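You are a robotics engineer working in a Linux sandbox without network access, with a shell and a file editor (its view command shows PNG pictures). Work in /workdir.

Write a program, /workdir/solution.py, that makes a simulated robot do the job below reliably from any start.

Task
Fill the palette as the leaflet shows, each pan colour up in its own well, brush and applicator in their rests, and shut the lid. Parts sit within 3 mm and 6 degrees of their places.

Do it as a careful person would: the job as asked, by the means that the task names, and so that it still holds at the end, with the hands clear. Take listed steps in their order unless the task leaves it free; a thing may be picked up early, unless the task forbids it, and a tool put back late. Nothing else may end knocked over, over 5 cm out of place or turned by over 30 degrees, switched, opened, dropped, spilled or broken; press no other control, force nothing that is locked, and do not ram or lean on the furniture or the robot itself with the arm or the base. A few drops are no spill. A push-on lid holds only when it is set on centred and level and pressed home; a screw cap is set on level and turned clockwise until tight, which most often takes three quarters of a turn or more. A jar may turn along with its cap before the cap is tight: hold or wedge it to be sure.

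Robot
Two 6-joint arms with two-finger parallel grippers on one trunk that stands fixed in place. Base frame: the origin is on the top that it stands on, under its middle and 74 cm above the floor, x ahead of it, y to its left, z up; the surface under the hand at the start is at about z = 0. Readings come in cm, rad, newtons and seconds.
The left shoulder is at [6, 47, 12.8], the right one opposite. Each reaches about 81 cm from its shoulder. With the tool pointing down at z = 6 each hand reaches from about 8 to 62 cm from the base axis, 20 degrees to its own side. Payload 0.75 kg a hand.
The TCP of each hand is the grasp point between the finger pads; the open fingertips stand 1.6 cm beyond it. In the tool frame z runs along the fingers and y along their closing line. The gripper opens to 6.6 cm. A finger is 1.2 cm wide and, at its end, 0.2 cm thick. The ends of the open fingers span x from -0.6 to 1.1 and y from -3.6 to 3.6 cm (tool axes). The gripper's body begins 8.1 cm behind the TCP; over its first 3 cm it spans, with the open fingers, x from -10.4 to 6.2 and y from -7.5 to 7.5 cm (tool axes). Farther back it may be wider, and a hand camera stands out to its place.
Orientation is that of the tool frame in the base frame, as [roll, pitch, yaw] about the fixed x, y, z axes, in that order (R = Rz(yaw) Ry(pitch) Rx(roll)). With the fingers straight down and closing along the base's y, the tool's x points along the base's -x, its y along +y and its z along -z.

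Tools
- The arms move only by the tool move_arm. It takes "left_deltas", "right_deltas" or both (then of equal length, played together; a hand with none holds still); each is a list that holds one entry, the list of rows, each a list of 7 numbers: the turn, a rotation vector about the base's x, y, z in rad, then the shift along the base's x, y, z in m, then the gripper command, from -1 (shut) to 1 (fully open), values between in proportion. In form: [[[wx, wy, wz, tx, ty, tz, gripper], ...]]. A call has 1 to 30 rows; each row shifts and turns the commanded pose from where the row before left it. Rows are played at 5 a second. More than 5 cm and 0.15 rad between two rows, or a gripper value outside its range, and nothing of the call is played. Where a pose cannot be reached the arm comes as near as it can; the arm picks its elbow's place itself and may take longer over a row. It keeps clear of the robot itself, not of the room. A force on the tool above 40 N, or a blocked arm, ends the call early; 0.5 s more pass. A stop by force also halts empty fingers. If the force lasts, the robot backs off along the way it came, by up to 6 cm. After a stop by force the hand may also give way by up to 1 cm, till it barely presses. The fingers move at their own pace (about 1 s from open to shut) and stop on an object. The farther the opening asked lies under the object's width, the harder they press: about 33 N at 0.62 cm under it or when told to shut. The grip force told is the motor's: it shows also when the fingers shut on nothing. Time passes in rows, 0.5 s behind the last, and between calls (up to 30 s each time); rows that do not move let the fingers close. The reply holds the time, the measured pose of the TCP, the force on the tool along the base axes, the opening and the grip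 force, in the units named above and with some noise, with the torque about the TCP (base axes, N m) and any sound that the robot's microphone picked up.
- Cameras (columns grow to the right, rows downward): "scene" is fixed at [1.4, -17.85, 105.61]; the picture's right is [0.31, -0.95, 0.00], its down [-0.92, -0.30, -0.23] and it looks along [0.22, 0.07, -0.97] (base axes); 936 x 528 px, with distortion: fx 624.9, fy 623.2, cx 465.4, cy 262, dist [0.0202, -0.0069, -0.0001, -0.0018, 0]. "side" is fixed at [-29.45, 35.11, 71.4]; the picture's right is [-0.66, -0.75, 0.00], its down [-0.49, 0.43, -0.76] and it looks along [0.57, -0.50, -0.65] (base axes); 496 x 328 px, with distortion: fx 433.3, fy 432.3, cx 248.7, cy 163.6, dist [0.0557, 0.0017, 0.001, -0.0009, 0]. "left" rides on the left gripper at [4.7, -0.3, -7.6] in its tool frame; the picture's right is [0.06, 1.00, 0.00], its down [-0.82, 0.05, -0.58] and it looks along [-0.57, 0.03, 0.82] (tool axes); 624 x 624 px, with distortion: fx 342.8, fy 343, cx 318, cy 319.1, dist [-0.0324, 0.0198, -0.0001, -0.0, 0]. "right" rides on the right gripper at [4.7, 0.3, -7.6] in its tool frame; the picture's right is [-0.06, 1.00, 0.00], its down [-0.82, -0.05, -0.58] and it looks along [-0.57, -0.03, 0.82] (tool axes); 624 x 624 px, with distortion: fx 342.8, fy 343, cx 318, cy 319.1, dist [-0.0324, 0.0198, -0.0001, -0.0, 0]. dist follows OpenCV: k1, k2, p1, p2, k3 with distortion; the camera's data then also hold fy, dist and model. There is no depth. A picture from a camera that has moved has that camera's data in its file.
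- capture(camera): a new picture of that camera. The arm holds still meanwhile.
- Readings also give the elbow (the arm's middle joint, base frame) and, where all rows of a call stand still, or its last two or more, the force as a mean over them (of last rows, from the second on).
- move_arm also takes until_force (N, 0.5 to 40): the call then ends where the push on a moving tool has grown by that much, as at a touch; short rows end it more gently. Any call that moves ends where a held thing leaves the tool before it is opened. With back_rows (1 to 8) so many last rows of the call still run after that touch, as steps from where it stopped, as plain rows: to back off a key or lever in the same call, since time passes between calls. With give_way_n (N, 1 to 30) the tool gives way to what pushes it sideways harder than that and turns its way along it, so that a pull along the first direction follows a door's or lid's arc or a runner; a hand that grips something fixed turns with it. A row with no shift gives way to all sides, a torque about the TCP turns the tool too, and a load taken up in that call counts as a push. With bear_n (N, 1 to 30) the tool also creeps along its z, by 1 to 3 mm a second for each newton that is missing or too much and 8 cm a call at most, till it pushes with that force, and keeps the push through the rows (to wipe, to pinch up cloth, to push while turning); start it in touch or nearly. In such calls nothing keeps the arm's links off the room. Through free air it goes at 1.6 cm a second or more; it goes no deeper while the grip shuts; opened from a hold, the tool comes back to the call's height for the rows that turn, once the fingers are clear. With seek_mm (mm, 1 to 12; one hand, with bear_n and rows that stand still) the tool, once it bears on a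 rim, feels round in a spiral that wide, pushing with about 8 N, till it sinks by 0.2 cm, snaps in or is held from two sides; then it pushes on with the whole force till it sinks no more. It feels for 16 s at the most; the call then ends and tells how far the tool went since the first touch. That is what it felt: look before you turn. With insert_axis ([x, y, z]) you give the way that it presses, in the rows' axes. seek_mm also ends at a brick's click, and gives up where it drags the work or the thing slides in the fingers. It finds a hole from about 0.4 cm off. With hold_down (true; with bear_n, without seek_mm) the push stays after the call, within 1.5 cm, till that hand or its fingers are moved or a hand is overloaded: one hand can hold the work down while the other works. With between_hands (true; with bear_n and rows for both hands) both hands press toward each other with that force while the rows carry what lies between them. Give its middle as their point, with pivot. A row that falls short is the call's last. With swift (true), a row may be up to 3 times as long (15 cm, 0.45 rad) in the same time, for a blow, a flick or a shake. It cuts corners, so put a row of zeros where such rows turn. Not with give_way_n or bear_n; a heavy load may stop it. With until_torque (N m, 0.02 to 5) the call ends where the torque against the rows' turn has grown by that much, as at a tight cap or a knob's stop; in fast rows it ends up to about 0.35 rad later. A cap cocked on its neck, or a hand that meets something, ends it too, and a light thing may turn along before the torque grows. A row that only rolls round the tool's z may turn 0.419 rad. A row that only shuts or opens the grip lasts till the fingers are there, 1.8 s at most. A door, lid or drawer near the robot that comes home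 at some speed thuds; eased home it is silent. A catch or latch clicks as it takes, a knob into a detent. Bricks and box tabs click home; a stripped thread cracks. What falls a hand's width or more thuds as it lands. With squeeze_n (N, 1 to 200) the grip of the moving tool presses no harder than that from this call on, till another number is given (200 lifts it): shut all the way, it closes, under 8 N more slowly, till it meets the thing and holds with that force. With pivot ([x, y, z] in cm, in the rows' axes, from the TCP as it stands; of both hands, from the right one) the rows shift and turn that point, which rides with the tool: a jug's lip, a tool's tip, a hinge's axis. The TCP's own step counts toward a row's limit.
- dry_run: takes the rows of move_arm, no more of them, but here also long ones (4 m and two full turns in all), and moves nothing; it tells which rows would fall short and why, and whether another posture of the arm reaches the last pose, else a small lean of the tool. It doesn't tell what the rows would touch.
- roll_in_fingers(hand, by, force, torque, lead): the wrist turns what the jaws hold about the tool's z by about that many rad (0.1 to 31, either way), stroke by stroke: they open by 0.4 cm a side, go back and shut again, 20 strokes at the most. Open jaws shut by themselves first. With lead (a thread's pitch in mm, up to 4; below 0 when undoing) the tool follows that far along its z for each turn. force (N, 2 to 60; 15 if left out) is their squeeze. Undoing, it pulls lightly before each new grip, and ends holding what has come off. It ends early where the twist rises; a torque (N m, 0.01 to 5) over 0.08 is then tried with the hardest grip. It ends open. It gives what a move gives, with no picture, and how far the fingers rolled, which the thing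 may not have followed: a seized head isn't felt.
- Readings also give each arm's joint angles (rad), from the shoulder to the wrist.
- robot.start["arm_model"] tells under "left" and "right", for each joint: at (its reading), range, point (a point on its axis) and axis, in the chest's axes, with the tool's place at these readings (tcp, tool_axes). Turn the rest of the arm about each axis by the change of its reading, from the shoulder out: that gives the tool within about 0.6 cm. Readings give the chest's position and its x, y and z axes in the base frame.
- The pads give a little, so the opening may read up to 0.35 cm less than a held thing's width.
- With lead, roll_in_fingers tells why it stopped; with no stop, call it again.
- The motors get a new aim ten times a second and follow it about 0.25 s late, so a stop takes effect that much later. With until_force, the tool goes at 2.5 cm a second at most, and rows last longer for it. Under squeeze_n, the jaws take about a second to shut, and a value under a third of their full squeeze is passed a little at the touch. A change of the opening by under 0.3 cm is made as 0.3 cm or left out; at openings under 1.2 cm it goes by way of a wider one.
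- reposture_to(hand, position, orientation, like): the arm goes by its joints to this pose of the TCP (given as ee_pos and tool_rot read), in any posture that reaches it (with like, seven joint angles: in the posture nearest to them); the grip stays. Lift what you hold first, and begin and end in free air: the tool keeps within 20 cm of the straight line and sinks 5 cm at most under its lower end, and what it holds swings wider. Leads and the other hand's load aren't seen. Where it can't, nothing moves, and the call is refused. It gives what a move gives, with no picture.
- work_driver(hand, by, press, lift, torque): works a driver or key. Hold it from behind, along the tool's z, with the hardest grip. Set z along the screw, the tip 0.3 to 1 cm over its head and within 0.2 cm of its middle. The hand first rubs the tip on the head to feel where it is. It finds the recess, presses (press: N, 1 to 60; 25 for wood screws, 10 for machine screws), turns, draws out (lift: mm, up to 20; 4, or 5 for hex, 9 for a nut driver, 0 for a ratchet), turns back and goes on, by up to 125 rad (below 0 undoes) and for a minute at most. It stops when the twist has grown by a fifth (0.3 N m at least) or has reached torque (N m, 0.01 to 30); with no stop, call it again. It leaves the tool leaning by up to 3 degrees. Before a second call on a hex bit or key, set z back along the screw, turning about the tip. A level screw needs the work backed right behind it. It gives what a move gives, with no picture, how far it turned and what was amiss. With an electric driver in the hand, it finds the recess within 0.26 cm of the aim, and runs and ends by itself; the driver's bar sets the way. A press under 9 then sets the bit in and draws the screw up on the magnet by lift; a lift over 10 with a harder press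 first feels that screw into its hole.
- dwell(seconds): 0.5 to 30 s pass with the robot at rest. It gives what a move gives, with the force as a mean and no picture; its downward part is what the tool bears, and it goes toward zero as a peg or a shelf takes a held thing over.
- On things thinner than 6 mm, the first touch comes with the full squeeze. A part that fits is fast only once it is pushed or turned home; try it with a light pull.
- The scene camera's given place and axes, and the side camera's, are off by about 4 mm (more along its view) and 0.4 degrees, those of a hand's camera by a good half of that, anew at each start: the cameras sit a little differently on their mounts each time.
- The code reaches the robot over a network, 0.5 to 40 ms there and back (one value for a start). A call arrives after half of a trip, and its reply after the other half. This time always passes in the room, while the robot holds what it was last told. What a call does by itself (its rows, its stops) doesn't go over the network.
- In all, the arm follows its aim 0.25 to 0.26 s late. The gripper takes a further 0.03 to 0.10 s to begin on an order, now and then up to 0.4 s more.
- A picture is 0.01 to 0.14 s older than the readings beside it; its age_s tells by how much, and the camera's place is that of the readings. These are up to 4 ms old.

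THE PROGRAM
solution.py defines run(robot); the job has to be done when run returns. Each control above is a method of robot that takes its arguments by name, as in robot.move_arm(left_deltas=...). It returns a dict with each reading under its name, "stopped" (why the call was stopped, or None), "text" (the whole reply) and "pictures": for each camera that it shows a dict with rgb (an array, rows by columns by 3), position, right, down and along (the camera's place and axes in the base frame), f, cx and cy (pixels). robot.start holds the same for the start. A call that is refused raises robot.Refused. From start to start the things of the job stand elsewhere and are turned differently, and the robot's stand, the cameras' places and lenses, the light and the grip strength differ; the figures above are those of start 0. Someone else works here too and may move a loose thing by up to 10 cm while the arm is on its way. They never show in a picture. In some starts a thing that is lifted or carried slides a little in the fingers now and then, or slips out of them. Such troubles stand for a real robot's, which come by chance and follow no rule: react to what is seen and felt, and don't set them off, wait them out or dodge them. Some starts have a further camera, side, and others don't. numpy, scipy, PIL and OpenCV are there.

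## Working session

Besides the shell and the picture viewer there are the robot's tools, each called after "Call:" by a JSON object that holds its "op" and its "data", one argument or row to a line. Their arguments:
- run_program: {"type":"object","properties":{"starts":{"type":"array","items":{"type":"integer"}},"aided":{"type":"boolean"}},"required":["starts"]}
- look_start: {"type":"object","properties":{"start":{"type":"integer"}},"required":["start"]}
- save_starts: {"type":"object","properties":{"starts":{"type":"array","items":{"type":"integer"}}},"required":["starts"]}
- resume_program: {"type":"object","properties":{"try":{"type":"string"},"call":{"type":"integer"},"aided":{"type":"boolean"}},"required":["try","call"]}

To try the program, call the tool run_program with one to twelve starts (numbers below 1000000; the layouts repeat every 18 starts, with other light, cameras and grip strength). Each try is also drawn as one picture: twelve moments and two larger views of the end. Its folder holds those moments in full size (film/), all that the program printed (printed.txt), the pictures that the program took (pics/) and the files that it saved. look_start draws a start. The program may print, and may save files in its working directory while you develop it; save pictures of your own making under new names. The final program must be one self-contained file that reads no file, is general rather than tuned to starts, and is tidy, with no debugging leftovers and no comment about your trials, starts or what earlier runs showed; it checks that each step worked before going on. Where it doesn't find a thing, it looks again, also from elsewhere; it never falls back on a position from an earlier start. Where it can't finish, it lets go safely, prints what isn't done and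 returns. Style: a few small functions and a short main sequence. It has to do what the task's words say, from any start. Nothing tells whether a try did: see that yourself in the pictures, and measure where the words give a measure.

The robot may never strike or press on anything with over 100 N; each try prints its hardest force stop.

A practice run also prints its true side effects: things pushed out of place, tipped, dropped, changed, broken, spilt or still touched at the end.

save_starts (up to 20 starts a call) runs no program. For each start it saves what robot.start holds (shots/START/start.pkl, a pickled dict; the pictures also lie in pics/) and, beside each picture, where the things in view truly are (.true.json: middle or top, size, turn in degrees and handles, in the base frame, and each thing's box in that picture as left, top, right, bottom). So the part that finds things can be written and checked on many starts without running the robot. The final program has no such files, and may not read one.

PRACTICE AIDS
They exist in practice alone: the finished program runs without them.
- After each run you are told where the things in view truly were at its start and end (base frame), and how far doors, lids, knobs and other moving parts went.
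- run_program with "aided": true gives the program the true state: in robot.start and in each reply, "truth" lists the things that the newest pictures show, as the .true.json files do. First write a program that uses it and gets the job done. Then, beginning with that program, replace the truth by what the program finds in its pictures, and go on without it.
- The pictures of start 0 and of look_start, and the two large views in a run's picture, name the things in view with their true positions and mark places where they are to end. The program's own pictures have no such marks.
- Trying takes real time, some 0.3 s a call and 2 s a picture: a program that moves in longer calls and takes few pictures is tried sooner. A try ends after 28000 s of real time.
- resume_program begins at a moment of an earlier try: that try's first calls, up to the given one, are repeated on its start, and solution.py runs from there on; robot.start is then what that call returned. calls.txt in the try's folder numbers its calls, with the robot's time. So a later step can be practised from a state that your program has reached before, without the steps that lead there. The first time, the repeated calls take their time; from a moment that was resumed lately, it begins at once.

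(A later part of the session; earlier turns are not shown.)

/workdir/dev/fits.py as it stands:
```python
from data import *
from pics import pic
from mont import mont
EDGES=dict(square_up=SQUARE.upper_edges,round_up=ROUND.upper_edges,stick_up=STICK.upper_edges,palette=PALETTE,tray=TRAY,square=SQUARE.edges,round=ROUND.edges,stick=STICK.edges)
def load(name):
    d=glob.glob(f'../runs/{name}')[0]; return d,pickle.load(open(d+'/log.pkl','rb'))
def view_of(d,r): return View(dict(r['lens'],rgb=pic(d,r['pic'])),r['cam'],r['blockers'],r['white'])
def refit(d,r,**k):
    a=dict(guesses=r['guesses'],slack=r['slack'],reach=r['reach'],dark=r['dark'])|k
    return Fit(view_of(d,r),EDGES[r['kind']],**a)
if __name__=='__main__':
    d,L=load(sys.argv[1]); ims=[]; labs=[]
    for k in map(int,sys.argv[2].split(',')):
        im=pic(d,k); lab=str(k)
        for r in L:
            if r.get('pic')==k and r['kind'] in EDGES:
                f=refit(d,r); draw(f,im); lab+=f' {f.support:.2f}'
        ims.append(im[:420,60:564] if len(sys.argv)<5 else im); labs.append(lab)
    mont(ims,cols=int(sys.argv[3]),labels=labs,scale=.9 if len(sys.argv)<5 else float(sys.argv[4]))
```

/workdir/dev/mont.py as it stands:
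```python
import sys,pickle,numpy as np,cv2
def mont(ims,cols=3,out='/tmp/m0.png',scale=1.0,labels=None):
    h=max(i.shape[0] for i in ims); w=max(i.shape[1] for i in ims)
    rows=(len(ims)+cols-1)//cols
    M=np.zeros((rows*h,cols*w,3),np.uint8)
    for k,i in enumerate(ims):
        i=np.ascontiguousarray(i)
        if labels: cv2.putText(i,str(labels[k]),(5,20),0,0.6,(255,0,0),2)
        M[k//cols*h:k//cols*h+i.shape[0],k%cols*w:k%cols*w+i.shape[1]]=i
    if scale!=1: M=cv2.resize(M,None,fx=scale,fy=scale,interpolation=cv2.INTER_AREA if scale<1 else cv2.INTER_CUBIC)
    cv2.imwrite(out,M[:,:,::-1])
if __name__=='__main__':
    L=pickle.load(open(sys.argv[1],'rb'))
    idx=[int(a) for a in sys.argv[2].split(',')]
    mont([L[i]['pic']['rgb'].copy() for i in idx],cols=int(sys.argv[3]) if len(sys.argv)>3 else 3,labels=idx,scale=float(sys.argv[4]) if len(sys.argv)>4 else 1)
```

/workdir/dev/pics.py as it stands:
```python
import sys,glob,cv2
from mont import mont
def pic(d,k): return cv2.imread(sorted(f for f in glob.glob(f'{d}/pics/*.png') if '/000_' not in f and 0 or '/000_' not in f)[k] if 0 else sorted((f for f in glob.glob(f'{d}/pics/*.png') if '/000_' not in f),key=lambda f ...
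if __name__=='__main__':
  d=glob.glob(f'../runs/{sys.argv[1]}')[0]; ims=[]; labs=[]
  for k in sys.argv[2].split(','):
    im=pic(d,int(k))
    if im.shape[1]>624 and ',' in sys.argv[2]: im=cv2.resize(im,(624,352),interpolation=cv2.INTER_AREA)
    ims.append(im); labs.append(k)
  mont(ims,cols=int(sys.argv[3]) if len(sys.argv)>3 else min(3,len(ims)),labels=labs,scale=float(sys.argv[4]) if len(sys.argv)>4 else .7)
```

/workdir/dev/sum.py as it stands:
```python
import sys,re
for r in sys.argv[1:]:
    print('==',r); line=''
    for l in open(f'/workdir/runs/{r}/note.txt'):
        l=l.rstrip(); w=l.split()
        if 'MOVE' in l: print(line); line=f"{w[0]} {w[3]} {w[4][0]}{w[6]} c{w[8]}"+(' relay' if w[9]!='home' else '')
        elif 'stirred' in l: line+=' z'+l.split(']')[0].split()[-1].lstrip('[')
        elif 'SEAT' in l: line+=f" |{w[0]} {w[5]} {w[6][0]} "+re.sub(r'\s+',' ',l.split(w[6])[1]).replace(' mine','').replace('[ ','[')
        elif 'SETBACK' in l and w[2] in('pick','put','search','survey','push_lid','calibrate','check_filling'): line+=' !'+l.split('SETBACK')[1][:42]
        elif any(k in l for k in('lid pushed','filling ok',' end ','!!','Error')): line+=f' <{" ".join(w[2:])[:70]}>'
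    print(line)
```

Call:
{"op": "run_program", "data": {
  "starts": [38,43,52,53,54,55,56,57],
  "aided": true
}}

```text
start 38: the program ran to its end; ended at 724 s after 370 calls; force stops 0; side effects: none; picture: runs/027_start38/film.png
truly, at the start (base frame, cm): cream colour palette middle [23.2, -8.6, 1.2], turned -161.0 degrees; square colour pan middle [32.1, -39.7, 1.1], turned -13.0 degrees; square colour pan middle [29.6, 15.1, 1.1], turned -94.0 degrees; square colour pan middle [42.1, -33.5, 1.1], turned 131.0 degrees; square colour pan middle [30.6, 27.5, 1.1], turned -94.0 degrees; square colour pan middle [38.6, 14.5, 1.1], turned -94.0 degrees; square colour pan middle [39.2, -38.8, 1.1], turned -90.0 degrees; square colour pan middle [31.3, -32.7, 1.1], turned 46.0 degrees; square colour pan middle [39.5, 26.8, 1.1], turned -94.0 degrees; square colour pan middle [30.1, 21.3, 1.1], turned -94.0 degrees; square colour pan middle [39.2, -45.0, 1.1], turned -90.0 degrees; round blusher pan middle [30.2, -45.0, 1.1], turned -90.0 degrees; round blusher pan middle [39.1, 20.6, 1.1], turned -94.0 degrees; lip brush middle [23.3, -38.8, 1.4], turned -90.0 degrees; sponge applicator middle [23.2, 21.8, 1.4], turned -94.0 degrees; palette lid middle [27.3, -20.2, 7.7], turned to 118.7 degrees (shut 0.0, open 120.0)
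truly, at the end (base frame, cm): cream colour palette middle [22.8, -7.8, 1.2], turned -160.0 degrees; square colour pan middle [35.6, -8.0, 1.7], turned -70.0 degrees; square colour pan middle [31.3, -9.6, 1.7], turned 110.0 degrees; square colour pan middle [27.0, -11.1, 1.7], turned -70.0 degrees; square colour pan middle [22.7, -12.6, 1.7], turned 110.0 degrees; square colour pan middle [18.4, -14.2, 1.7], turned 110.0 degrees; square colour pan middle [34.1, -3.5, 1.7], turned 20.0 degrees; square colour pan middle [29.7, -5.1, 1.7], turned -160.0 degrees; square colour pan middle [25.4, -6.6, 1.7], turned 109.0 degrees; square colour pan middle [21.0, -8.1, 1.7], turned 19.0 degrees; square colour pan middle [16.7, -9.7, 1.7], turned -70.0 degrees; round blusher pan middle [13.4, -16.1, 1.7], turned -66.0 degrees; round blusher pan middle [11.6, -11.1, 1.7], turned 118.0 degrees; lip brush middle [27.8, -0.7, 2.0], turned -160.0 degrees; sponge applicator middle [14.5, -5.4, 2.0], turned 20.0 degrees; folded pyjama top middle [32.5, 47.2, 3.1], turned -90.0 degrees
truly, parts that move: palette lid turns from 0 (shut) to 120 (open) degrees: 118.7 at the start, -0 to 120 on the way, -0 at the end
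the cream was no longer where it had been

start 43: the program ran to its end; ended at 884 s after 469 calls; force stops 0; side effects: none; picture: runs/027_start43/film.png
truly, at the start (base frame, cm): cream colour palette middle [31.4, -17.8, 1.2], turned 1.0 degrees; square colour pan middle [33.6, -44.1, 1.1], turned 24.0 degrees; square colour pan middle [29.4, 7.9, 1.1], turned -90.0 degrees; square colour pan middle [38.2, -37.8, 1.1], turned -35.0 degrees; square colour pan middle [29.4, 20.3, 1.1], turned -90.0 degrees; square colour pan middle [38.4, 8.0, 1.1], turned -90.0 degrees; square colour pan middle [44.6, -37.6, 1.1], turned 90.0 degrees; square colour pan middle [29.3, -37.6, 1.1], turned 10.0 degrees; square colour pan middle [38.4, 20.4, 1.1], turned -90.0 degrees; square colour pan middle [29.4, 14.1, 1.1], turned -90.0 degrees; square colour pan middle [40.0, -50.7, 1.1], turned -90.0 degrees; round blusher pan middle [31.0, -50.7, 1.1], turned -90.0 degrees; round blusher pan middle [38.4, 14.2, 1.1], turned -90.0 degrees; lip brush middle [24.1, -44.5, 1.4], turned -90.0 degrees; sponge applicator middle [22.5, 14.1, 1.4], turned -90.0 degrees; palette lid middle [31.1, -5.6, 7.7], turned to 118.7 degrees (shut 0.0, open 120.0)
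truly, at the end (base frame, cm): cream colour palette middle [30.8, -18.1, 1.2], turned 2.0 degrees; square colour pan middle [18.7, -14.1, 1.7], turned -178.0 degrees; square colour pan middle [23.3, -13.9, 1.7], turned 2.0 degrees; square colour pan middle [27.9, -13.8, 1.7], turned 92.0 degrees; square colour pan middle [32.5, -13.6, 1.7], turned 2.0 degrees; square colour pan middle [37.1, -13.4, 1.7], turned -178.0 degrees; square colour pan middle [18.8, -18.9, 1.7], turned -178.0 degrees; square colour pan middle [23.4, -18.7, 1.7], turned 2.0 degrees; square colour pan middle [28.1, -18.5, 1.7], turned -88.0 degrees; square colour pan middle [32.7, -18.4, 1.7], turned -88.0 degrees; square colour pan middle [37.3, -18.2, 1.7], turned 92.0 degrees; round blusher pan middle [42.4, -13.1, 1.7], turned 141.0 degrees; round blusher pan middle [42.5, -18.4, 1.7], turned 130.0 degrees; lip brush middle [24.1, -23.4, 2.0], turned -178.0 degrees; sponge applicator middle [38.0, -22.9, 2.0], turned -178.0 degrees; folded pyjama top middle [32.5, 42.2, 3.1], turned -90.0 degrees
truly, parts that move: palette lid turns from 0 (shut) to 120 (open) degrees: 118.7 at the start, -0 to 120 on the way, -0 at the end
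the gold was no longer where it had been

start 52: the program ran to its end; ended at 748 s after 387 calls; force stops 0; side effects: none; picture: runs/027_start52/film.png
truly, at the start (base frame, cm): cream colour palette middle [27.3, -11.2, 1.2], turned -167.0 degrees; square colour pan middle [31.4, -45.2, 1.1], turned -90.0 degrees; square colour pan middle [31.8, 7.9, 1.1], turned -83.0 degrees; square colour pan middle [40.4, -39.1, 1.1], turned -90.0 degrees; square colour pan middle [30.2, 20.2, 1.1], turned -83.0 degrees; square colour pan middle [40.7, 9.0, 1.1], turned -83.0 degrees; square colour pan middle [40.4, -45.3, 1.1], turned -90.0 degrees; square colour pan middle [24.0, -28.9, 0.7], turned 73.0 degrees; square colour pan middle [39.2, 21.3, 1.1], turned -83.0 degrees; square colour pan middle [31.0, 14.0, 1.1], turned -83.0 degrees; square colour pan middle [40.4, -51.5, 1.1], turned -90.0 degrees; round blusher pan middle [31.4, -51.4, 1.1], turned -90.0 degrees; round blusher pan middle [39.9, 15.2, 1.1], turned -83.0 degrees; lip brush middle [24.5, -45.2, 1.4], turned -90.0 degrees; sponge applicator middle [24.1, 13.2, 1.4], turned -83.0 degrees; palette lid middle [30.1, -23.1, 7.7], turned to 118.7 degrees (shut 0.0, open 120.0)
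truly, at the end (base frame, cm): cream colour palette middle [26.9, -10.9, 1.2], turned -166.0 degrees; square colour pan middle [39.6, -12.5, 1.7], turned 13.0 degrees; square colour pan middle [35.2, -13.5, 1.7], turned 104.0 degrees; square colour pan middle [30.8, -14.6, 1.7], turned 104.0 degrees; square colour pan middle [26.3, -15.7, 1.7], turned -166.0 degrees; square colour pan middle [21.8, -16.8, 1.7], turned -166.0 degrees; square colour pan middle [38.6, -7.8, 1.7], turned 13.0 degrees; square colour pan middle [34.1, -8.8, 1.7], turned -76.0 degrees; square colour pan middle [29.6, -9.9, 1.7], turned 103.0 degrees; square colour pan middle [25.1, -11.0, 1.7], turned 14.0 degrees; square colour pan middle [20.7, -12.1, 1.7], turned -76.0 degrees; round blusher pan middle [16.6, -18.2, 1.7], turned -20.0 degrees; round blusher pan middle [15.4, -13.0, 1.7], turned 129.0 degrees; lip brush middle [32.7, -4.3, 2.0], turned -166.0 degrees; sponge applicator middle [18.9, -7.7, 2.0], turned 14.0 degrees; folded pyjama top middle [32.5, 42.2, 3.1], turned -90.0 degrees
truly, parts that move: palette lid turns from 0 (shut) to 120 (open) degrees: 118.7 at the start, -0 to 120 on the way, -0 at the end

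start 53: the program ran to its end; ended at 814 s after 453 calls; force stops 0; side effects: none; picture: runs/027_start53/film.png
truly, at the start (base frame, cm): cream colour palette middle [27.8, -21.3, 1.2], turned 10.0 degrees; square colour pan middle [31.0, -44.5, 1.1], turned -90.0 degrees; square colour pan middle [30.5, 9.1, 1.1], turned -87.0 degrees; square colour pan middle [36.4, -41.9, 1.1], turned -114.0 degrees; square colour pan middle [29.7, 21.5, 1.1], turned -87.0 degrees; square colour pan middle [39.5, 9.6, 1.1], turned -87.0 degrees; square colour pan middle [43.6, -43.9, 1.1], turned -18.0 degrees; square colour pan middle [28.2, -37.4, 1.1], turned -144.0 degrees; square colour pan middle [38.7, 22.0, 1.1], turned -87.0 degrees; square colour pan middle [30.1, 15.3, 1.1], turned -87.0 degrees; square colour pan middle [40.0, -50.7, 1.1], turned -90.0 degrees; round blusher pan middle [31.0, -50.7, 1.1], turned -90.0 degrees; round blusher pan middle [39.1, 15.8, 1.1], turned -87.0 degrees; lip brush middle [24.1, -44.5, 1.4], turned -90.0 degrees; sponge applicator middle [23.2, 14.9, 1.4], turned -87.0 degrees; palette lid middle [25.6, -9.2, 7.7], turned to 118.7 degrees (shut 0.0, open 120.0)
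truly, at the end (base frame, cm): cream colour palette middle [27.8, -21.1, 1.2], turned 12.0 degrees; square colour pan middle [15.1, -19.2, 1.7], turned -168.0 degrees; square colour pan middle [19.6, -18.2, 1.7], turned 12.0 degrees; square colour pan middle [24.1, -17.3, 1.7], turned 12.0 degrees; square colour pan middle [28.6, -16.3, 1.7], turned 12.0 degrees; square colour pan middle [33.1, -15.4, 1.7], turned 102.0 degrees; square colour pan middle [16.1, -23.8, 1.7], turned -78.0 degrees; square colour pan middle [20.6, -22.9, 1.7], turned -168.0 degrees; square colour pan middle [25.1, -21.9, 1.7], turned -168.0 degrees; square colour pan middle [29.6, -21.1, 1.7], turned -78.0 degrees; square colour pan middle [34.1, -20.1, 1.7], turned -78.0 degrees; round blusher pan middle [38.3, -14.2, 1.7], turned 148.0 degrees; round blusher pan middle [39.4, -19.4, 1.7], turned 137.0 degrees; lip brush middle [21.9, -27.4, 2.0], turned -168.0 degrees; sponge applicator middle [35.8, -24.5, 2.0], turned -168.0 degrees; folded pyjama top middle [32.5, 42.2, 3.1], turned -90.0 degrees
truly, parts that move: palette lid turns from 0 (shut) to 120 (open) degrees: 118.7 at the start, -0 to 120 on the way, -0 at the end

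start 54: the program ran to its end; ended at 799 s after 437 calls; force stops 0; side effects: none; picture: runs/027_start54/film.png
truly, at the start (base frame, cm): cream colour palette middle [25.5, -12.2, 1.2], turned 8.0 degrees; square colour pan middle [34.3, -44.7, 1.1], turned 129.0 degrees; square colour pan middle [30.2, 9.7, 1.1], turned -88.0 degrees; square colour pan middle [39.9, -40.2, 1.1], turned -5.0 degrees; square colour pan middle [29.8, 22.1, 1.1], turned -88.0 degrees; square colour pan middle [39.2, 10.0, 1.1], turned -88.0 degrees; square colour pan middle [23.5, -30.6, 0.7], turned 30.0 degrees; square colour pan middle [28.8, -30.8, 0.7], turned -47.0 degrees; square colour pan middle [38.8, 22.4, 1.1], turned -88.0 degrees; square colour pan middle [30.0, 15.9, 1.1], turned -88.0 degrees; square colour pan middle [40.4, -51.3, 1.1], turned -91.0 degrees; round blusher pan middle [31.4, -51.1, 1.1], turned -91.0 degrees; round blusher pan middle [39.0, 16.2, 1.1], turned -88.0 degrees; lip brush middle [24.6, -44.7, 1.4], turned -91.0 degrees; sponge applicator middle [23.0, 15.7, 1.4], turned -88.0 degrees; palette lid middle [23.8, 0.0, 7.7], turned to 118.7 degrees (shut 0.0, open 120.0)
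truly, at the end (base frame, cm): cream colour palette middle [25.1, -12.1, 1.2], turned 9.0 degrees; square colour pan middle [12.6, -9.6, 1.7], turned -80.0 degrees; square colour pan middle [17.1, -8.9, 1.7], turned -170.0 degrees; square colour pan middle [21.6, -8.1, 1.7], turned 99.0 degrees; square colour pan middle [26.2, -7.4, 1.7], turned -171.0 degrees; square colour pan middle [30.6, -6.7, 1.7], turned -171.0 degrees; square colour pan middle [13.3, -14.4, 1.7], turned -81.0 degrees; square colour pan middle [17.9, -13.6, 1.7], turned -80.0 degrees; square colour pan middle [22.4, -12.9, 1.7], turned 99.0 degrees; square colour pan middle [26.9, -12.1, 1.7], turned -171.0 degrees; square colour pan middle [31.4, -11.4, 1.7], turned 99.0 degrees; round blusher pan middle [35.9, -5.7, 1.7], turned 158.0 degrees; round blusher pan middle [36.8, -10.8, 1.7], turned -100.0 degrees; lip brush middle [18.9, -18.2, 2.0], turned -171.0 degrees; sponge applicator middle [32.7, -15.9, 2.0], turned -171.0 degrees; folded pyjama top middle [32.5, 42.2, 3.1], turned -90.0 degrees
truly, parts that move: palette lid turns from 0 (shut) to 120 (open) degrees: 118.7 at the start, -0 to 120 on the way, -0 at the end

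start 55: the program ran to its end; ended at 1342 s after 625 calls; force stops 0; side effects: none; picture: runs/027_start55/film.png
truly, at the start (base frame, cm): cream colour palette middle [26.4, -16.6, 1.2], turned -175.0 degrees; square colour pan middle [32.7, -41.6, 1.1], turned -45.0 degrees; square colour pan middle [30.9, 8.4, 1.1], turned -90.0 degrees; square colour pan middle [40.0, -38.3, 1.1], turned -90.0 degrees; square colour pan middle [30.7, 20.8, 1.1], turned -90.0 degrees; square colour pan middle [39.9, 8.5, 1.1], turned -90.0 degrees; square colour pan middle [40.0, -44.5, 1.1], turned -90.0 degrees; square colour pan middle [27.8, -36.9, 1.1], turned -89.0 degrees; square colour pan middle [39.7, 20.9, 1.1], turned -90.0 degrees; square colour pan middle [30.8, 14.6, 1.1], turned -90.0 degrees; square colour pan middle [40.0, -50.7, 1.1], turned -90.0 degrees; round blusher pan middle [31.0, -50.7, 1.1], turned -90.0 degrees; round blusher pan middle [39.8, 14.7, 1.1], turned -90.0 degrees; lip brush middle [24.1, -44.5, 1.4], turned -90.0 degrees; sponge applicator middle [23.9, 14.6, 1.4], turned -90.0 degrees; folded pyjama top middle [32.5, 42.2, 3.1], turned -90.0 degrees
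truly, at the end (base frame, cm): cream colour palette middle [26.0, -16.5, 1.2], turned -175.0 degrees; square colour pan middle [38.3, -20.0, 1.7], turned 95.0 degrees; square colour pan middle [33.8, -20.4, 1.7], turned 95.0 degrees; square colour pan middle [29.2, -20.7, 1.7], turned 95.0 degrees; square colour pan middle [24.6, -21.2, 1.7], turned -85.0 degrees; square colour pan middle [20.0, -21.6, 1.7], turned 95.0 degrees; square colour pan middle [37.9, -15.2, 1.7], turned 95.0 degrees; square colour pan middle [33.3, -15.6, 1.7], turned 95.0 degrees; square colour pan middle [28.8, -16.0, 1.7], turned 95.0 degrees; square colour pan middle [24.2, -16.4, 1.7], turned 5.0 degrees; square colour pan middle [19.6, -16.8, 1.7], turned -85.0 degrees; round blusher pan middle [14.7, -22.1, 1.7], turned -10.0 degrees; round blusher pan middle [14.3, -16.8, 1.7], turned 142.0 degrees; lip brush middle [32.6, -10.9, 2.0], turned 4.0 degrees; sponge applicator middle [18.6, -12.1, 2.0], turned -175.0 degrees; folded pyjama top middle [32.5, 42.2, 3.1], turned -90.0 degrees
truly, parts that move: palette lid turns from 0 (shut) to 120 (open) degrees: 118.7 at the start, -0 to 120 on the way, -0 at the end
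the right arm stopped: stopped in row 5 (right hand): the held thing left the tool; the commanded pose is now the measured one
the fingers missed the black
the black was not found
the fingers missed the black
the fingers missed the black
the black was no longer where it had been
the black was no longer where it had been
no way was found to take the black to its place

start 56: the program ran to its end; ended at 2404 s after 939 calls; force stops 0; side effects: none; picture: runs/027_start56/film.png
truly, at the start (base frame, cm): cream colour palette middle [23.2, -8.6, 1.2], turned -161.0 degrees; square colour pan middle [32.1, -39.7, 1.1], turned -13.0 degrees; square colour pan middle [29.6, 15.1, 1.1], turned -94.0 degrees; square colour pan middle [42.1, -33.5, 1.1], turned 131.0 degrees; square colour pan middle [30.5, 27.5, 1.1], turned -94.0 degrees; square colour pan middle [38.6, 14.5, 1.1], turned -94.0 degrees; square colour pan middle [39.2, -38.8, 1.1], turned -90.0 degrees; square colour pan middle [31.3, -32.7, 1.1], turned 46.0 degrees; square colour pan middle [39.5, 26.8, 1.1], turned -94.0 degrees; square colour pan middle [30.1, 21.3, 1.1], turned -94.0 degrees; square colour pan middle [39.2, -45.0, 1.1], turned -90.0 degrees; round blusher pan middle [30.2, -45.0, 1.1], turned -90.0 degrees; round blusher pan middle [39.1, 20.6, 1.1], turned -94.0 degrees; lip brush middle [23.3, -38.8, 1.4], turned -90.0 degrees; sponge applicator middle [23.2, 21.9, 1.4], turned -94.0 degrees; palette lid middle [27.3, -20.2, 7.7], turned to 118.7 degrees (shut 0.0, open 120.0)
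truly, at the end (base frame, cm): cream colour palette middle [22.9, -7.8, 1.2], turned -161.0 degrees; square colour pan middle [35.6, -8.1, 1.7], turned -71.0 degrees; square colour pan middle [31.3, -9.6, 1.7], turned 109.0 degrees; square colour pan middle [27.0, -11.0, 1.7], turned -71.0 degrees; square colour pan middle [22.7, -12.6, 1.7], turned 109.0 degrees; square colour pan middle [18.4, -14.1, 1.7], turned 109.0 degrees; square colour pan middle [34.1, -3.5, 1.7], turned 19.0 degrees; square colour pan middle [29.8, -5.0, 1.7], turned -161.0 degrees; square colour pan middle [25.4, -6.6, 1.7], turned 109.0 degrees; square colour pan middle [21.1, -8.1, 1.7], turned 19.0 degrees; square colour pan middle [16.8, -9.6, 1.7], turned -71.0 degrees; round blusher pan middle [5.7, 0.4, 1.9], turned -84.0 degrees; round blusher pan middle [11.6, -11.0, 1.7], turned 117.0 degrees; lip brush middle [27.8, -0.8, 2.0], turned -161.0 degrees; sponge applicator middle [14.5, -5.3, 2.0], turned 19.0 degrees; palette lid middle [27.0, -19.5, 7.6], turned to 120.0 degrees (shut 0.0, open 120.0)
truly, parts that move: palette lid turns from 0 (shut) to 120 (open) degrees: 118.7 at the start, 118.7 to 120 on the way, 120 at the end
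the right arm stopped: stopped in row 12 (right hand): the held thing left the tool; the commanded pose is now the measured one
the pink was not found
the fingers missed the pink
no way was found to take the pink to its place
no way was found to take the pink to its place
no way was found to take the pink to its place
no way was found to take the pink to its place
the pink was no longer where it had been
the pink was no longer where it had been
the pink was no longer where it had been
the pink was no longer where it had been
the pink was no longer where it had been
no way was found to take the pink to its place
no way was found to take the pink to its place
no way was found to take the pink to its place
no way was found to take the pink to its place
no way was found to take the pink to its place
no way was found to take the pink to its place
the pink was no longer where it had been
the pink was no longer where it had been
the pink was no longer where it had been
no way was found to take the pink to its place
the pink was no longer where it had been
no way was found to take the pink to its place
the pink was no longer where it had been
no way was found to take the pink to its place
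no way was found to take the pink to its place
^^^^^^^^^^^^^^^^^^^^^^^^^^^^^^^^^^^^^^^^^^^^^^^^^^^^^^^^^^^
  File "solution.py", line 145, in play
    self.note(self.robot.move_arm(**{self.side + '_deltas': [rows[first:first + 30]]}, **options))
              ~~~~~~~~~~~~~~~~~~~^^^^^^^^^^^^^^^^^^^^^^^^^^^^^^^^^^^^^^^^^^^^^^^^^^^^^^^^^^^^^^^^
  File "solution.py", line 1499, in call
    raise RuntimeError('time guard')
RuntimeError: time guard

start 57: the program ran to its end; ended at 842 s after 445 calls; force stops 0; side effects: none; picture: runs/027_start57/film.png
truly, at the start (base frame, cm): cream colour palette middle [26.2, -10.1, 1.2], turned 14.0 degrees; square colour pan middle [37.2, -44.5, 1.1], turned -70.0 degrees; square colour pan middle [30.4, 8.6, 1.1], turned -92.0 degrees; square colour pan middle [20.1, -29.2, 0.7], turned 126.0 degrees; square colour pan middle [30.8, 21.0, 1.1], turned -92.0 degrees; square colour pan middle [39.4, 8.2, 1.1], turned -92.0 degrees; square colour pan middle [30.3, -39.5, 1.1], turned 105.0 degrees; square colour pan middle [38.3, -35.9, 1.1], turned -91.0 degrees; square colour pan middle [39.8, 20.6, 1.1], turned -92.0 degrees; square colour pan middle [30.6, 14.8, 1.1], turned -92.0 degrees; square colour pan middle [40.0, -50.7, 1.1], turned -90.0 degrees; round blusher pan middle [31.0, -50.7, 1.1], turned -90.0 degrees; round blusher pan middle [39.6, 14.4, 1.1], turned -92.0 degrees; lip brush middle [24.1, -44.5, 1.4], turned -90.0 degrees; sponge applicator middle [23.7, 15.0, 1.4], turned -92.0 degrees; palette lid middle [23.4, 1.8, 7.7], turned to 118.7 degrees (shut 0.0, open 120.0)
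truly, at the end (base frame, cm): cream colour palette middle [25.9, -10.0, 1.2], turned 13.0 degrees; square colour pan middle [13.2, -8.3, 1.7], turned 103.0 degrees; square colour pan middle [17.7, -7.3, 1.7], turned -167.0 degrees; square colour pan middle [22.1, -6.3, 1.7], turned 13.0 degrees; square colour pan middle [26.6, -5.3, 1.7], turned 103.0 degrees; square colour pan middle [31.1, -4.2, 1.7], turned -167.0 degrees; square colour pan middle [14.3, -13.0, 1.7], turned 13.0 degrees; square colour pan middle [18.8, -12.0, 1.7], turned -167.0 degrees; square colour pan middle [23.2, -11.0, 1.7], turned 103.0 degrees; square colour pan middle [27.7, -9.9, 1.7], turned -77.0 degrees; square colour pan middle [32.2, -8.9, 1.7], turned 103.0 degrees; round blusher pan middle [36.3, -3.0, 1.7], turned 134.0 degrees; round blusher pan middle [37.4, -8.1, 1.7], turned 10.0 degrees; lip brush middle [20.2, -16.4, 2.0], turned -167.0 degrees; sponge applicator middle [33.7, -13.4, 2.0], turned -167.0 degrees; folded pyjama top middle [32.5, 42.2, 3.1], turned -90.0 degrees
truly, parts that move: palette lid turns from 0 (shut) to 120 (open) degrees: 118.7 at the start, -0 to 120 on the way, -0 at the end
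```

```bash
cd /workdir; python dev/sum.py 027_start55 027_start56 | sed -E 's/\[[^]]*\] true/true/' | cut -c1-190 | head -30; grep -v -E "reach err|crept|circled|stirred|found \[\]" runs/027_start56/note.txt | grep -B12 -A50 "left the tool" | cut -c1-170 | head -75
```

```text
== 027_start55

p9 cream r-10 c1.7 z-0.09 |p14 0.93/27 T  true [0.05 0.03 -0. ] tilt 0 yaw 0 h -0.09
p14 gold r-20 c2.8 z-0.13 |p19 1.00/36 T  true [-0.04 -0.06 -0. ] tilt 0 yaw 0 h -0.13
p19 brown r-10 c2.9 z-0.1 |p24 1.00/29 T  true [-0.01 0.03 -0. ] tilt 0 yaw 0 h -0.10
p24 green l0 c5.0 relay
p27 green r-10 c1.4 z-0.16 |p32 1.00/29 T  true [-0.1 0.04 -0. ] tilt 0 yaw 1 h -0.16
p32 blue r-30 c4.9 z-0.19 |p37 1.00/36 T  true [0.01 -0.07 -0. ] tilt 0 yaw 0 h -0.19
p37 black r0 c1.3 <!! move_arm stopped in row 5 (right hand): the held thing left the too> ! the right arm stopped: stopped in row 5 (
p42 black r0 c1.0 ! the fingers missed the black ! the black was not found
p73 black r0 c1.1 ! the fingers missed the black
p76 purple r-30 c5.2 z-0.09 |p81 1.00/36 T  true [0.04 -0.14 -0. ] tilt 0 yaw 0 h -0.09
p81 red l-30 c4.1 z0.02 |p86 0.97/35 T  true [-0.13 -0.03 -0. ] tilt 0 yaw 0 h 0.02
p86 teal l-30 c4.2 z0.03 |p91 1.00/36 T  true [-0.12 -0.03 -0. ] tilt 0 yaw 0 h 0.03
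p91 grey r0 c1.3 z-0.12 |p96 0.90/27 T  true [0.09 -0.15 -0. ] tilt 0 yaw 0 h -0.12
p96 pink r-10 c1.7 z-0.13 |p101 1.00/46 T  true [0.05 0.01 -0. ] tilt 0 yaw -14 h -0.13
p101 orange l-20 c2.6 z-0.13 |p106 1.00/56 T  true [-0.01 -0.05 -0. ] tilt 0 yaw -43 h -0.12
p106 brush r0 c1.8 z-0.12 |p111 0.80/84 T  true [-0.01 -0.1 -0.05] tilt 9 yaw 0 h -0.12
p111 applicator r-30 c4.6 z-0.15 |p116 0.77/85 T  true [0.04 -0.13 -0.05] tilt 9 yaw 0 h -0.15
p119 black r0 c1.5 ! the fingers missed the black
p131 black r-20 c3.3 ! the black was no longer where it had been
p142 black r-20 c6.1 ! the black was no longer where it had been
p150 black l-40 cinf
p176 black r0 c1.6 z0.02 |p181 0.59/25 T  true [0.03 -0.04 -0. ] tilt 0 yaw 0 h 0.02 <filling ok> <lid pushed 0 2.961018609106718> <end real 1192s>
== 027_start56

p10 cream r-10 c1.6 z-0.13 |p15 0.97/28 T  true [-0.04 -0.17 -0. ] tilt 0 yaw 0 h -0.13
p15 gold l20 c2.8 z-0.03 |p20 1.00/37 T  true [-0.01 -0.03 -0. ] tilt 0 yaw 0 h -0.03
p20 brown r-10 c2.1 z-0.07 |p25 1.00/29 T  true [-0.05 -0.09 -0. ] tilt 0 yaw 0 h -0.07
p25 green l20 c3.1 z-0. |p30 1.00/37 T  true [0.06 0.01 -0. ] tilt 0 yaw 0 h -0.00
p55   424s MOVE grey right tilt 0 cost 1.4 home 0.0s
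p56   431s    sight sup 0.98/43 [0.47 0.35 0.01]
p57   432s    sight sup 1.00/44 [ 0.45  0.34 -0.06]
p58   444s    load sup 1.00/53 [ 0.25 -0.02  1.65] pitch 0.5 gap 2.92
p58   444s    palette sup 0.89/389 [-0.12 -0.09  0.04 -0.19  0.03 -0.05] mine [-0.09  0.24  7.37] true [-0.04  0.14  7.5 ] tilt 1 yaw -1
p59   446s    load sup 0.73/41 [ 0.25 -0.02  1.64] pitch 0.6 gap 2.92
p59   446s    palette sup 0.85/286 [ 0.01  0.05 -0.03  0.03 -0.07 -0.02] mine [-0.19  0.09  1.43] true [-0.21 -0.01  1.6 ] tilt 1 yaw -1
p60   458s    palette sup 0.82/308 [ 0.06  0.01  0.03  0.06 -0.09  0.13]
p60   458s    SEAT grey sup 0.93/36 True mine [ 0.01 -0.02 -0.05] true [ 0.04 -0.21 -0.  ] tilt 0 yaw 0 h -0.12
p60   460s MOVE pink right tilt -10 cost 1.8 home 0.1s
p61   464s    sight sup 1.00/56 [ 0.47  0.31 -0.1 ]
p62   466s    sight sup 0.97/62 [ 0.45  0.3  -0.05]
p62   476s    !! move_arm stopped in row 12 (right hand): the held thing left the tool; the commanded pose is now the measured one thud
p62   476s    travel SETBACK the right arm stopped: stopped in row 12 (right hand): the held thing left the tool; the commanded pose is now the measured one
p62   476s    put SETBACK the right arm stopped: stopped in row 12 (right hand): the held thing left the tool; the commanded pose is now the measured one
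p63   481s survey palette [22.93 -7.64] -158 lid 119
p64   491s found ['orange', 'brush', 'applicator']
p65   499s found ['orange', 'brush', 'applicator']
p66   503s found ['orange', 'brush', 'applicator']
p67   511s found ['orange', 'brush', 'applicator']
p68   518s found ['orange', 'brush', 'applicator']
p69   524s found ['orange', 'brush', 'applicator']
p70   529s found ['orange', 'brush', 'applicator']
p71   537s found ['orange', 'brush', 'applicator']
p72   541s found ['orange', 'brush', 'applicator']
p73   550s found ['orange', 'brush', 'applicator']
p74   554s found ['orange', 'brush', 'applicator']
p75   561s found ['orange', 'brush', 'applicator']
p76   568s found ['orange', 'brush', 'applicator']
p77   575s found ['orange', 'brush', 'applicator']
p78   584s found ['orange', 'brush', 'applicator']
p79   596s found ['orange', 'brush', 'applicator']
p80   600s found ['orange', 'brush', 'applicator']
p81   606s found ['orange', 'brush', 'applicator']
p82   614s found ['orange', 'brush', 'applicator']
p83   620s found ['orange', 'brush', 'applicator']
p84   624s found ['orange', 'brush', 'applicator']
p85   632s found ['orange', 'brush', 'applicator']
p86   636s found ['orange', 'brush', 'applicator']
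p87   642s found ['orange', 'brush', 'applicator']
p87   642s    search SETBACK the pink was not found
p88   645s survey palette [22.93 -7.64] -158 lid 119
p89   655s found ['orange', 'brush', 'applicator']
p90   663s found ['orange', 'brush', 'applicator']
p91   668s found ['orange', 'brush', 'applicator']
p92   676s found ['orange', 'brush', 'applicator']
p93   682s found ['orange', 'brush', 'applicator']
p94   689s found ['orange', 'brush', 'applicator']
p95   694s found ['orange', 'brush', 'applicator']
p96   702s found ['orange', 'brush', 'applicator']
p97   706s found ['orange', 'brush', 'applicator']
p98   715s found ['orange', 'brush', 'applicator']
p99   719s found ['orange', 'brush', 'applicator']
p100   726s found ['orange', 'brush', 'applicator']
p101   733s found ['orange', 'brush', 'applicator']
p102   740s found ['orange', 'brush', 'applicator']
p103   749s found ['pink', 'orange', 'brush', 'applicator']
p103   749s MOVE pink right tilt -10 cost 2.8 home 0.2s
p104   756s    sight sup 0.71/34 [  5.84 -11.38  -0.83]
p105   758s    sight sup 0.96/54 [  6.29 -11.58  -0.76]
p105   767s    pick SETBACK the fingers missed the pink
p106   771s survey palette [22.93 -7.64] -158 lid 119
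p107   781s found ['orange', 'brush', 'applicator']
p108   789s found ['orange', 'brush', 'applicator']
p109   793s found ['orange', 'brush', 'applicator']
```

View /workdir/runs/027_start56/film.png

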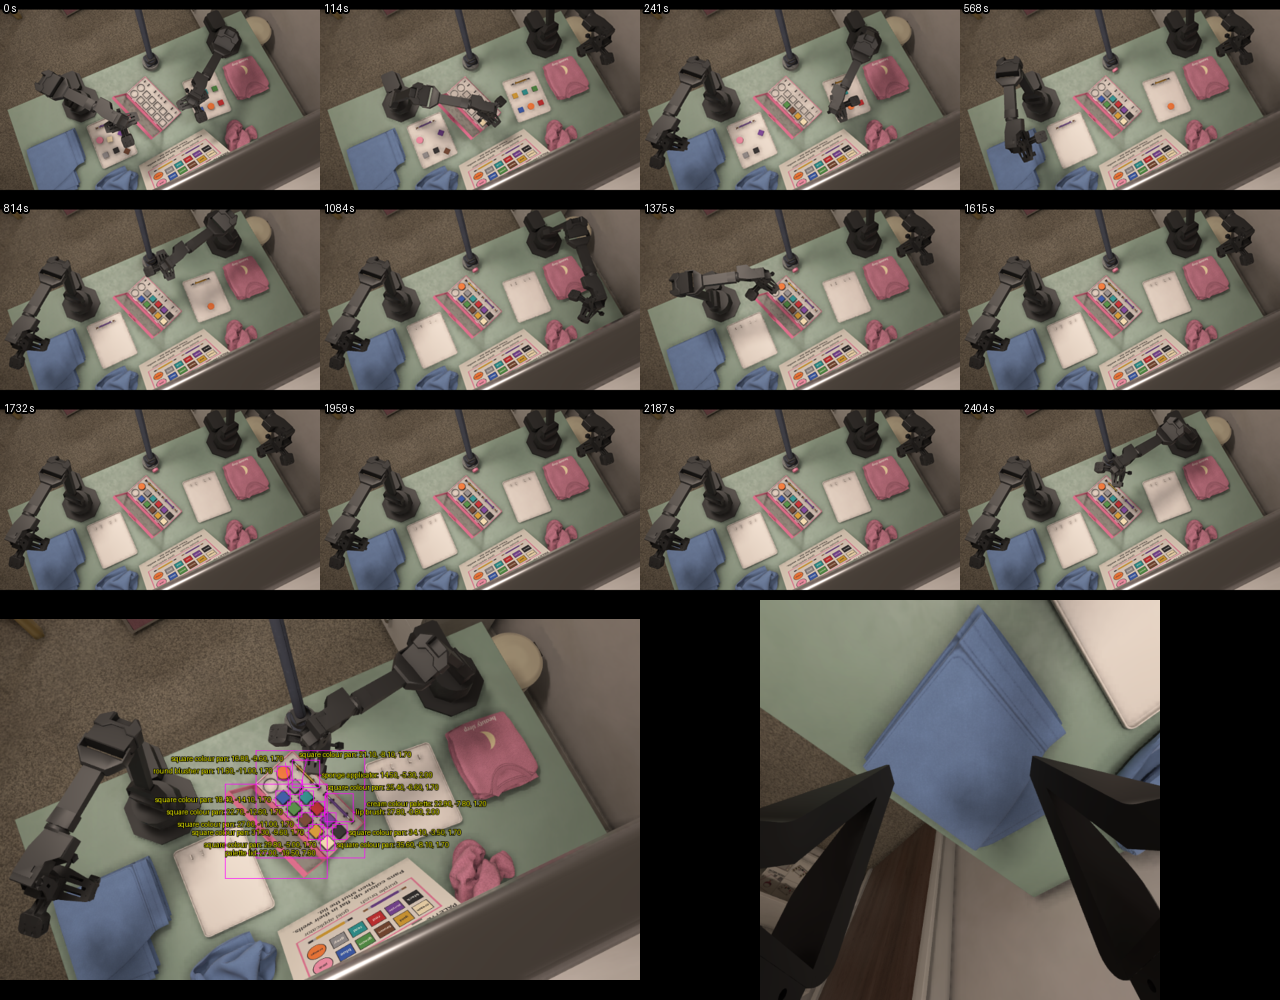

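```bash
cd /workdir; grep -v -E "reach err|crept|circled|stirred|found \[|survey" runs/027_start56/note.txt | grep -A300 "p105 " | grep -E "pink|sight" | cut -c1-150 | head -30; cat > dev/t37.py <<'EOF'
from fits import *
d,L=load(sys.argv[1]); name=sys.argv[2]; last=None
for r in L:
    for t in r.get('truth') or []:
        if name in t['name']:
            k=(tuple(t['centre']),t['tilt'])
            if k not in globals().setdefault('S',set()): S.add(k); print(r['pic'],t['centre'],t['tilt'],t['yaw'])
EOF
dev/pd t37.py 027_start56 round | tail -22; dev/pd fits.py 027_start56 63,64,103,104,105,107 3 0.7
```

```text
p105   758s    sight sup 0.96/54 [  6.29 -11.58  -0.76]
p105   767s    pick SETBACK the fingers missed the pink
p114   822s    sight sup 1.00/64 [-0.14  0.2  -0.1 ]
p115   824s    sight sup 0.98/63 [-0.16  0.11 -0.12]
p119   864s    sight sup 0.87/93 [ 0.4   0.21 -0.06]
p120   866s    sight sup 0.79/86 [ 0.35  0.22 -0.03]
p124   911s    sight sup 0.82/89 [-0.11  0.22 -0.02]
p125   913s    sight sup 0.77/85 [-0.11  0.18 -0.  ]
p128   941s MOVE pink left tilt -40 cost inf home 0.1s
p130   953s MOVE pink left tilt -40 cost inf home 0.1s
p138  1013s MOVE pink left tilt -40 cost inf home 0.1s
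p140  1026s MOVE pink left tilt -40 cost inf home 0.1s
p151  1105s MOVE pink right tilt -10 cost 2.5 home 0.1s
p152  1110s    sight_part SETBACK the pink was no longer where it had been
p152  1110s    pick SETBACK the pink was no longer where it had been
p163  1194s MOVE pink right tilt -10 cost 2.6 home 0.2s
p164  1200s    sight_part SETBACK the pink was no longer where it had been
p164  1200s    pick SETBACK the pink was no longer where it had been
p175  1286s MOVE pink right tilt -10 cost 2.3 home 0.2s
p176  1292s    sight_part SETBACK the pink was no longer where it had been
p176  1292s    pick SETBACK the pink was no longer where it had been
p187  1379s MOVE pink right tilt -10 cost 2.4 home 0.1s
p188  1384s    sight sup 0.62/25 [21.89 12.82  0.42]
p189  1386s    sight_part SETBACK the pink was no longer where it had been
p189  1386s    pick SETBACK the pink was no longer where it had been
p200  1470s MOVE pink right tilt -10 cost 2.8 home 0.2s
p201  1477s    sight_part SETBACK the pink was no longer where it had been
p201  1477s    pick SETBACK the pink was no longer where it had been
p213  1572s MOVE pink left tilt -40 cost inf home 0.2s
p217  1598s MOVE pink left tilt -40 cost inf home 0.1s
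1 [30.2, -45.0, 1.1] 0 -90.0
1 [39.1, 20.6, 1.1] 0 -94.0
28 [39.1, 20.7, 1.1] 0 -94.0
64 [5.6, 0.4, 1.9] 97 -81.0
71 [5.6, 0.4, 1.9] 96 -82.0
81 [5.6, 0.4, 1.9] 95 -82.0
92 [5.6, 0.4, 1.9] 94 -83.0
103 [5.6, 0.4, 1.9] 93 -84.0
116 [5.6, 0.4, 1.9] 92 -84.0
116 [12.6, -10.3, 9.3] 1 117.0
117 [11.7, -11.2, 3.2] 1 117.0
118 [11.6, -11.1, 1.7] 0 117.0
128 [11.6, -11.0, 1.7] 0 117.0
160 [5.7, 0.4, 1.9] 92 -84.0
```

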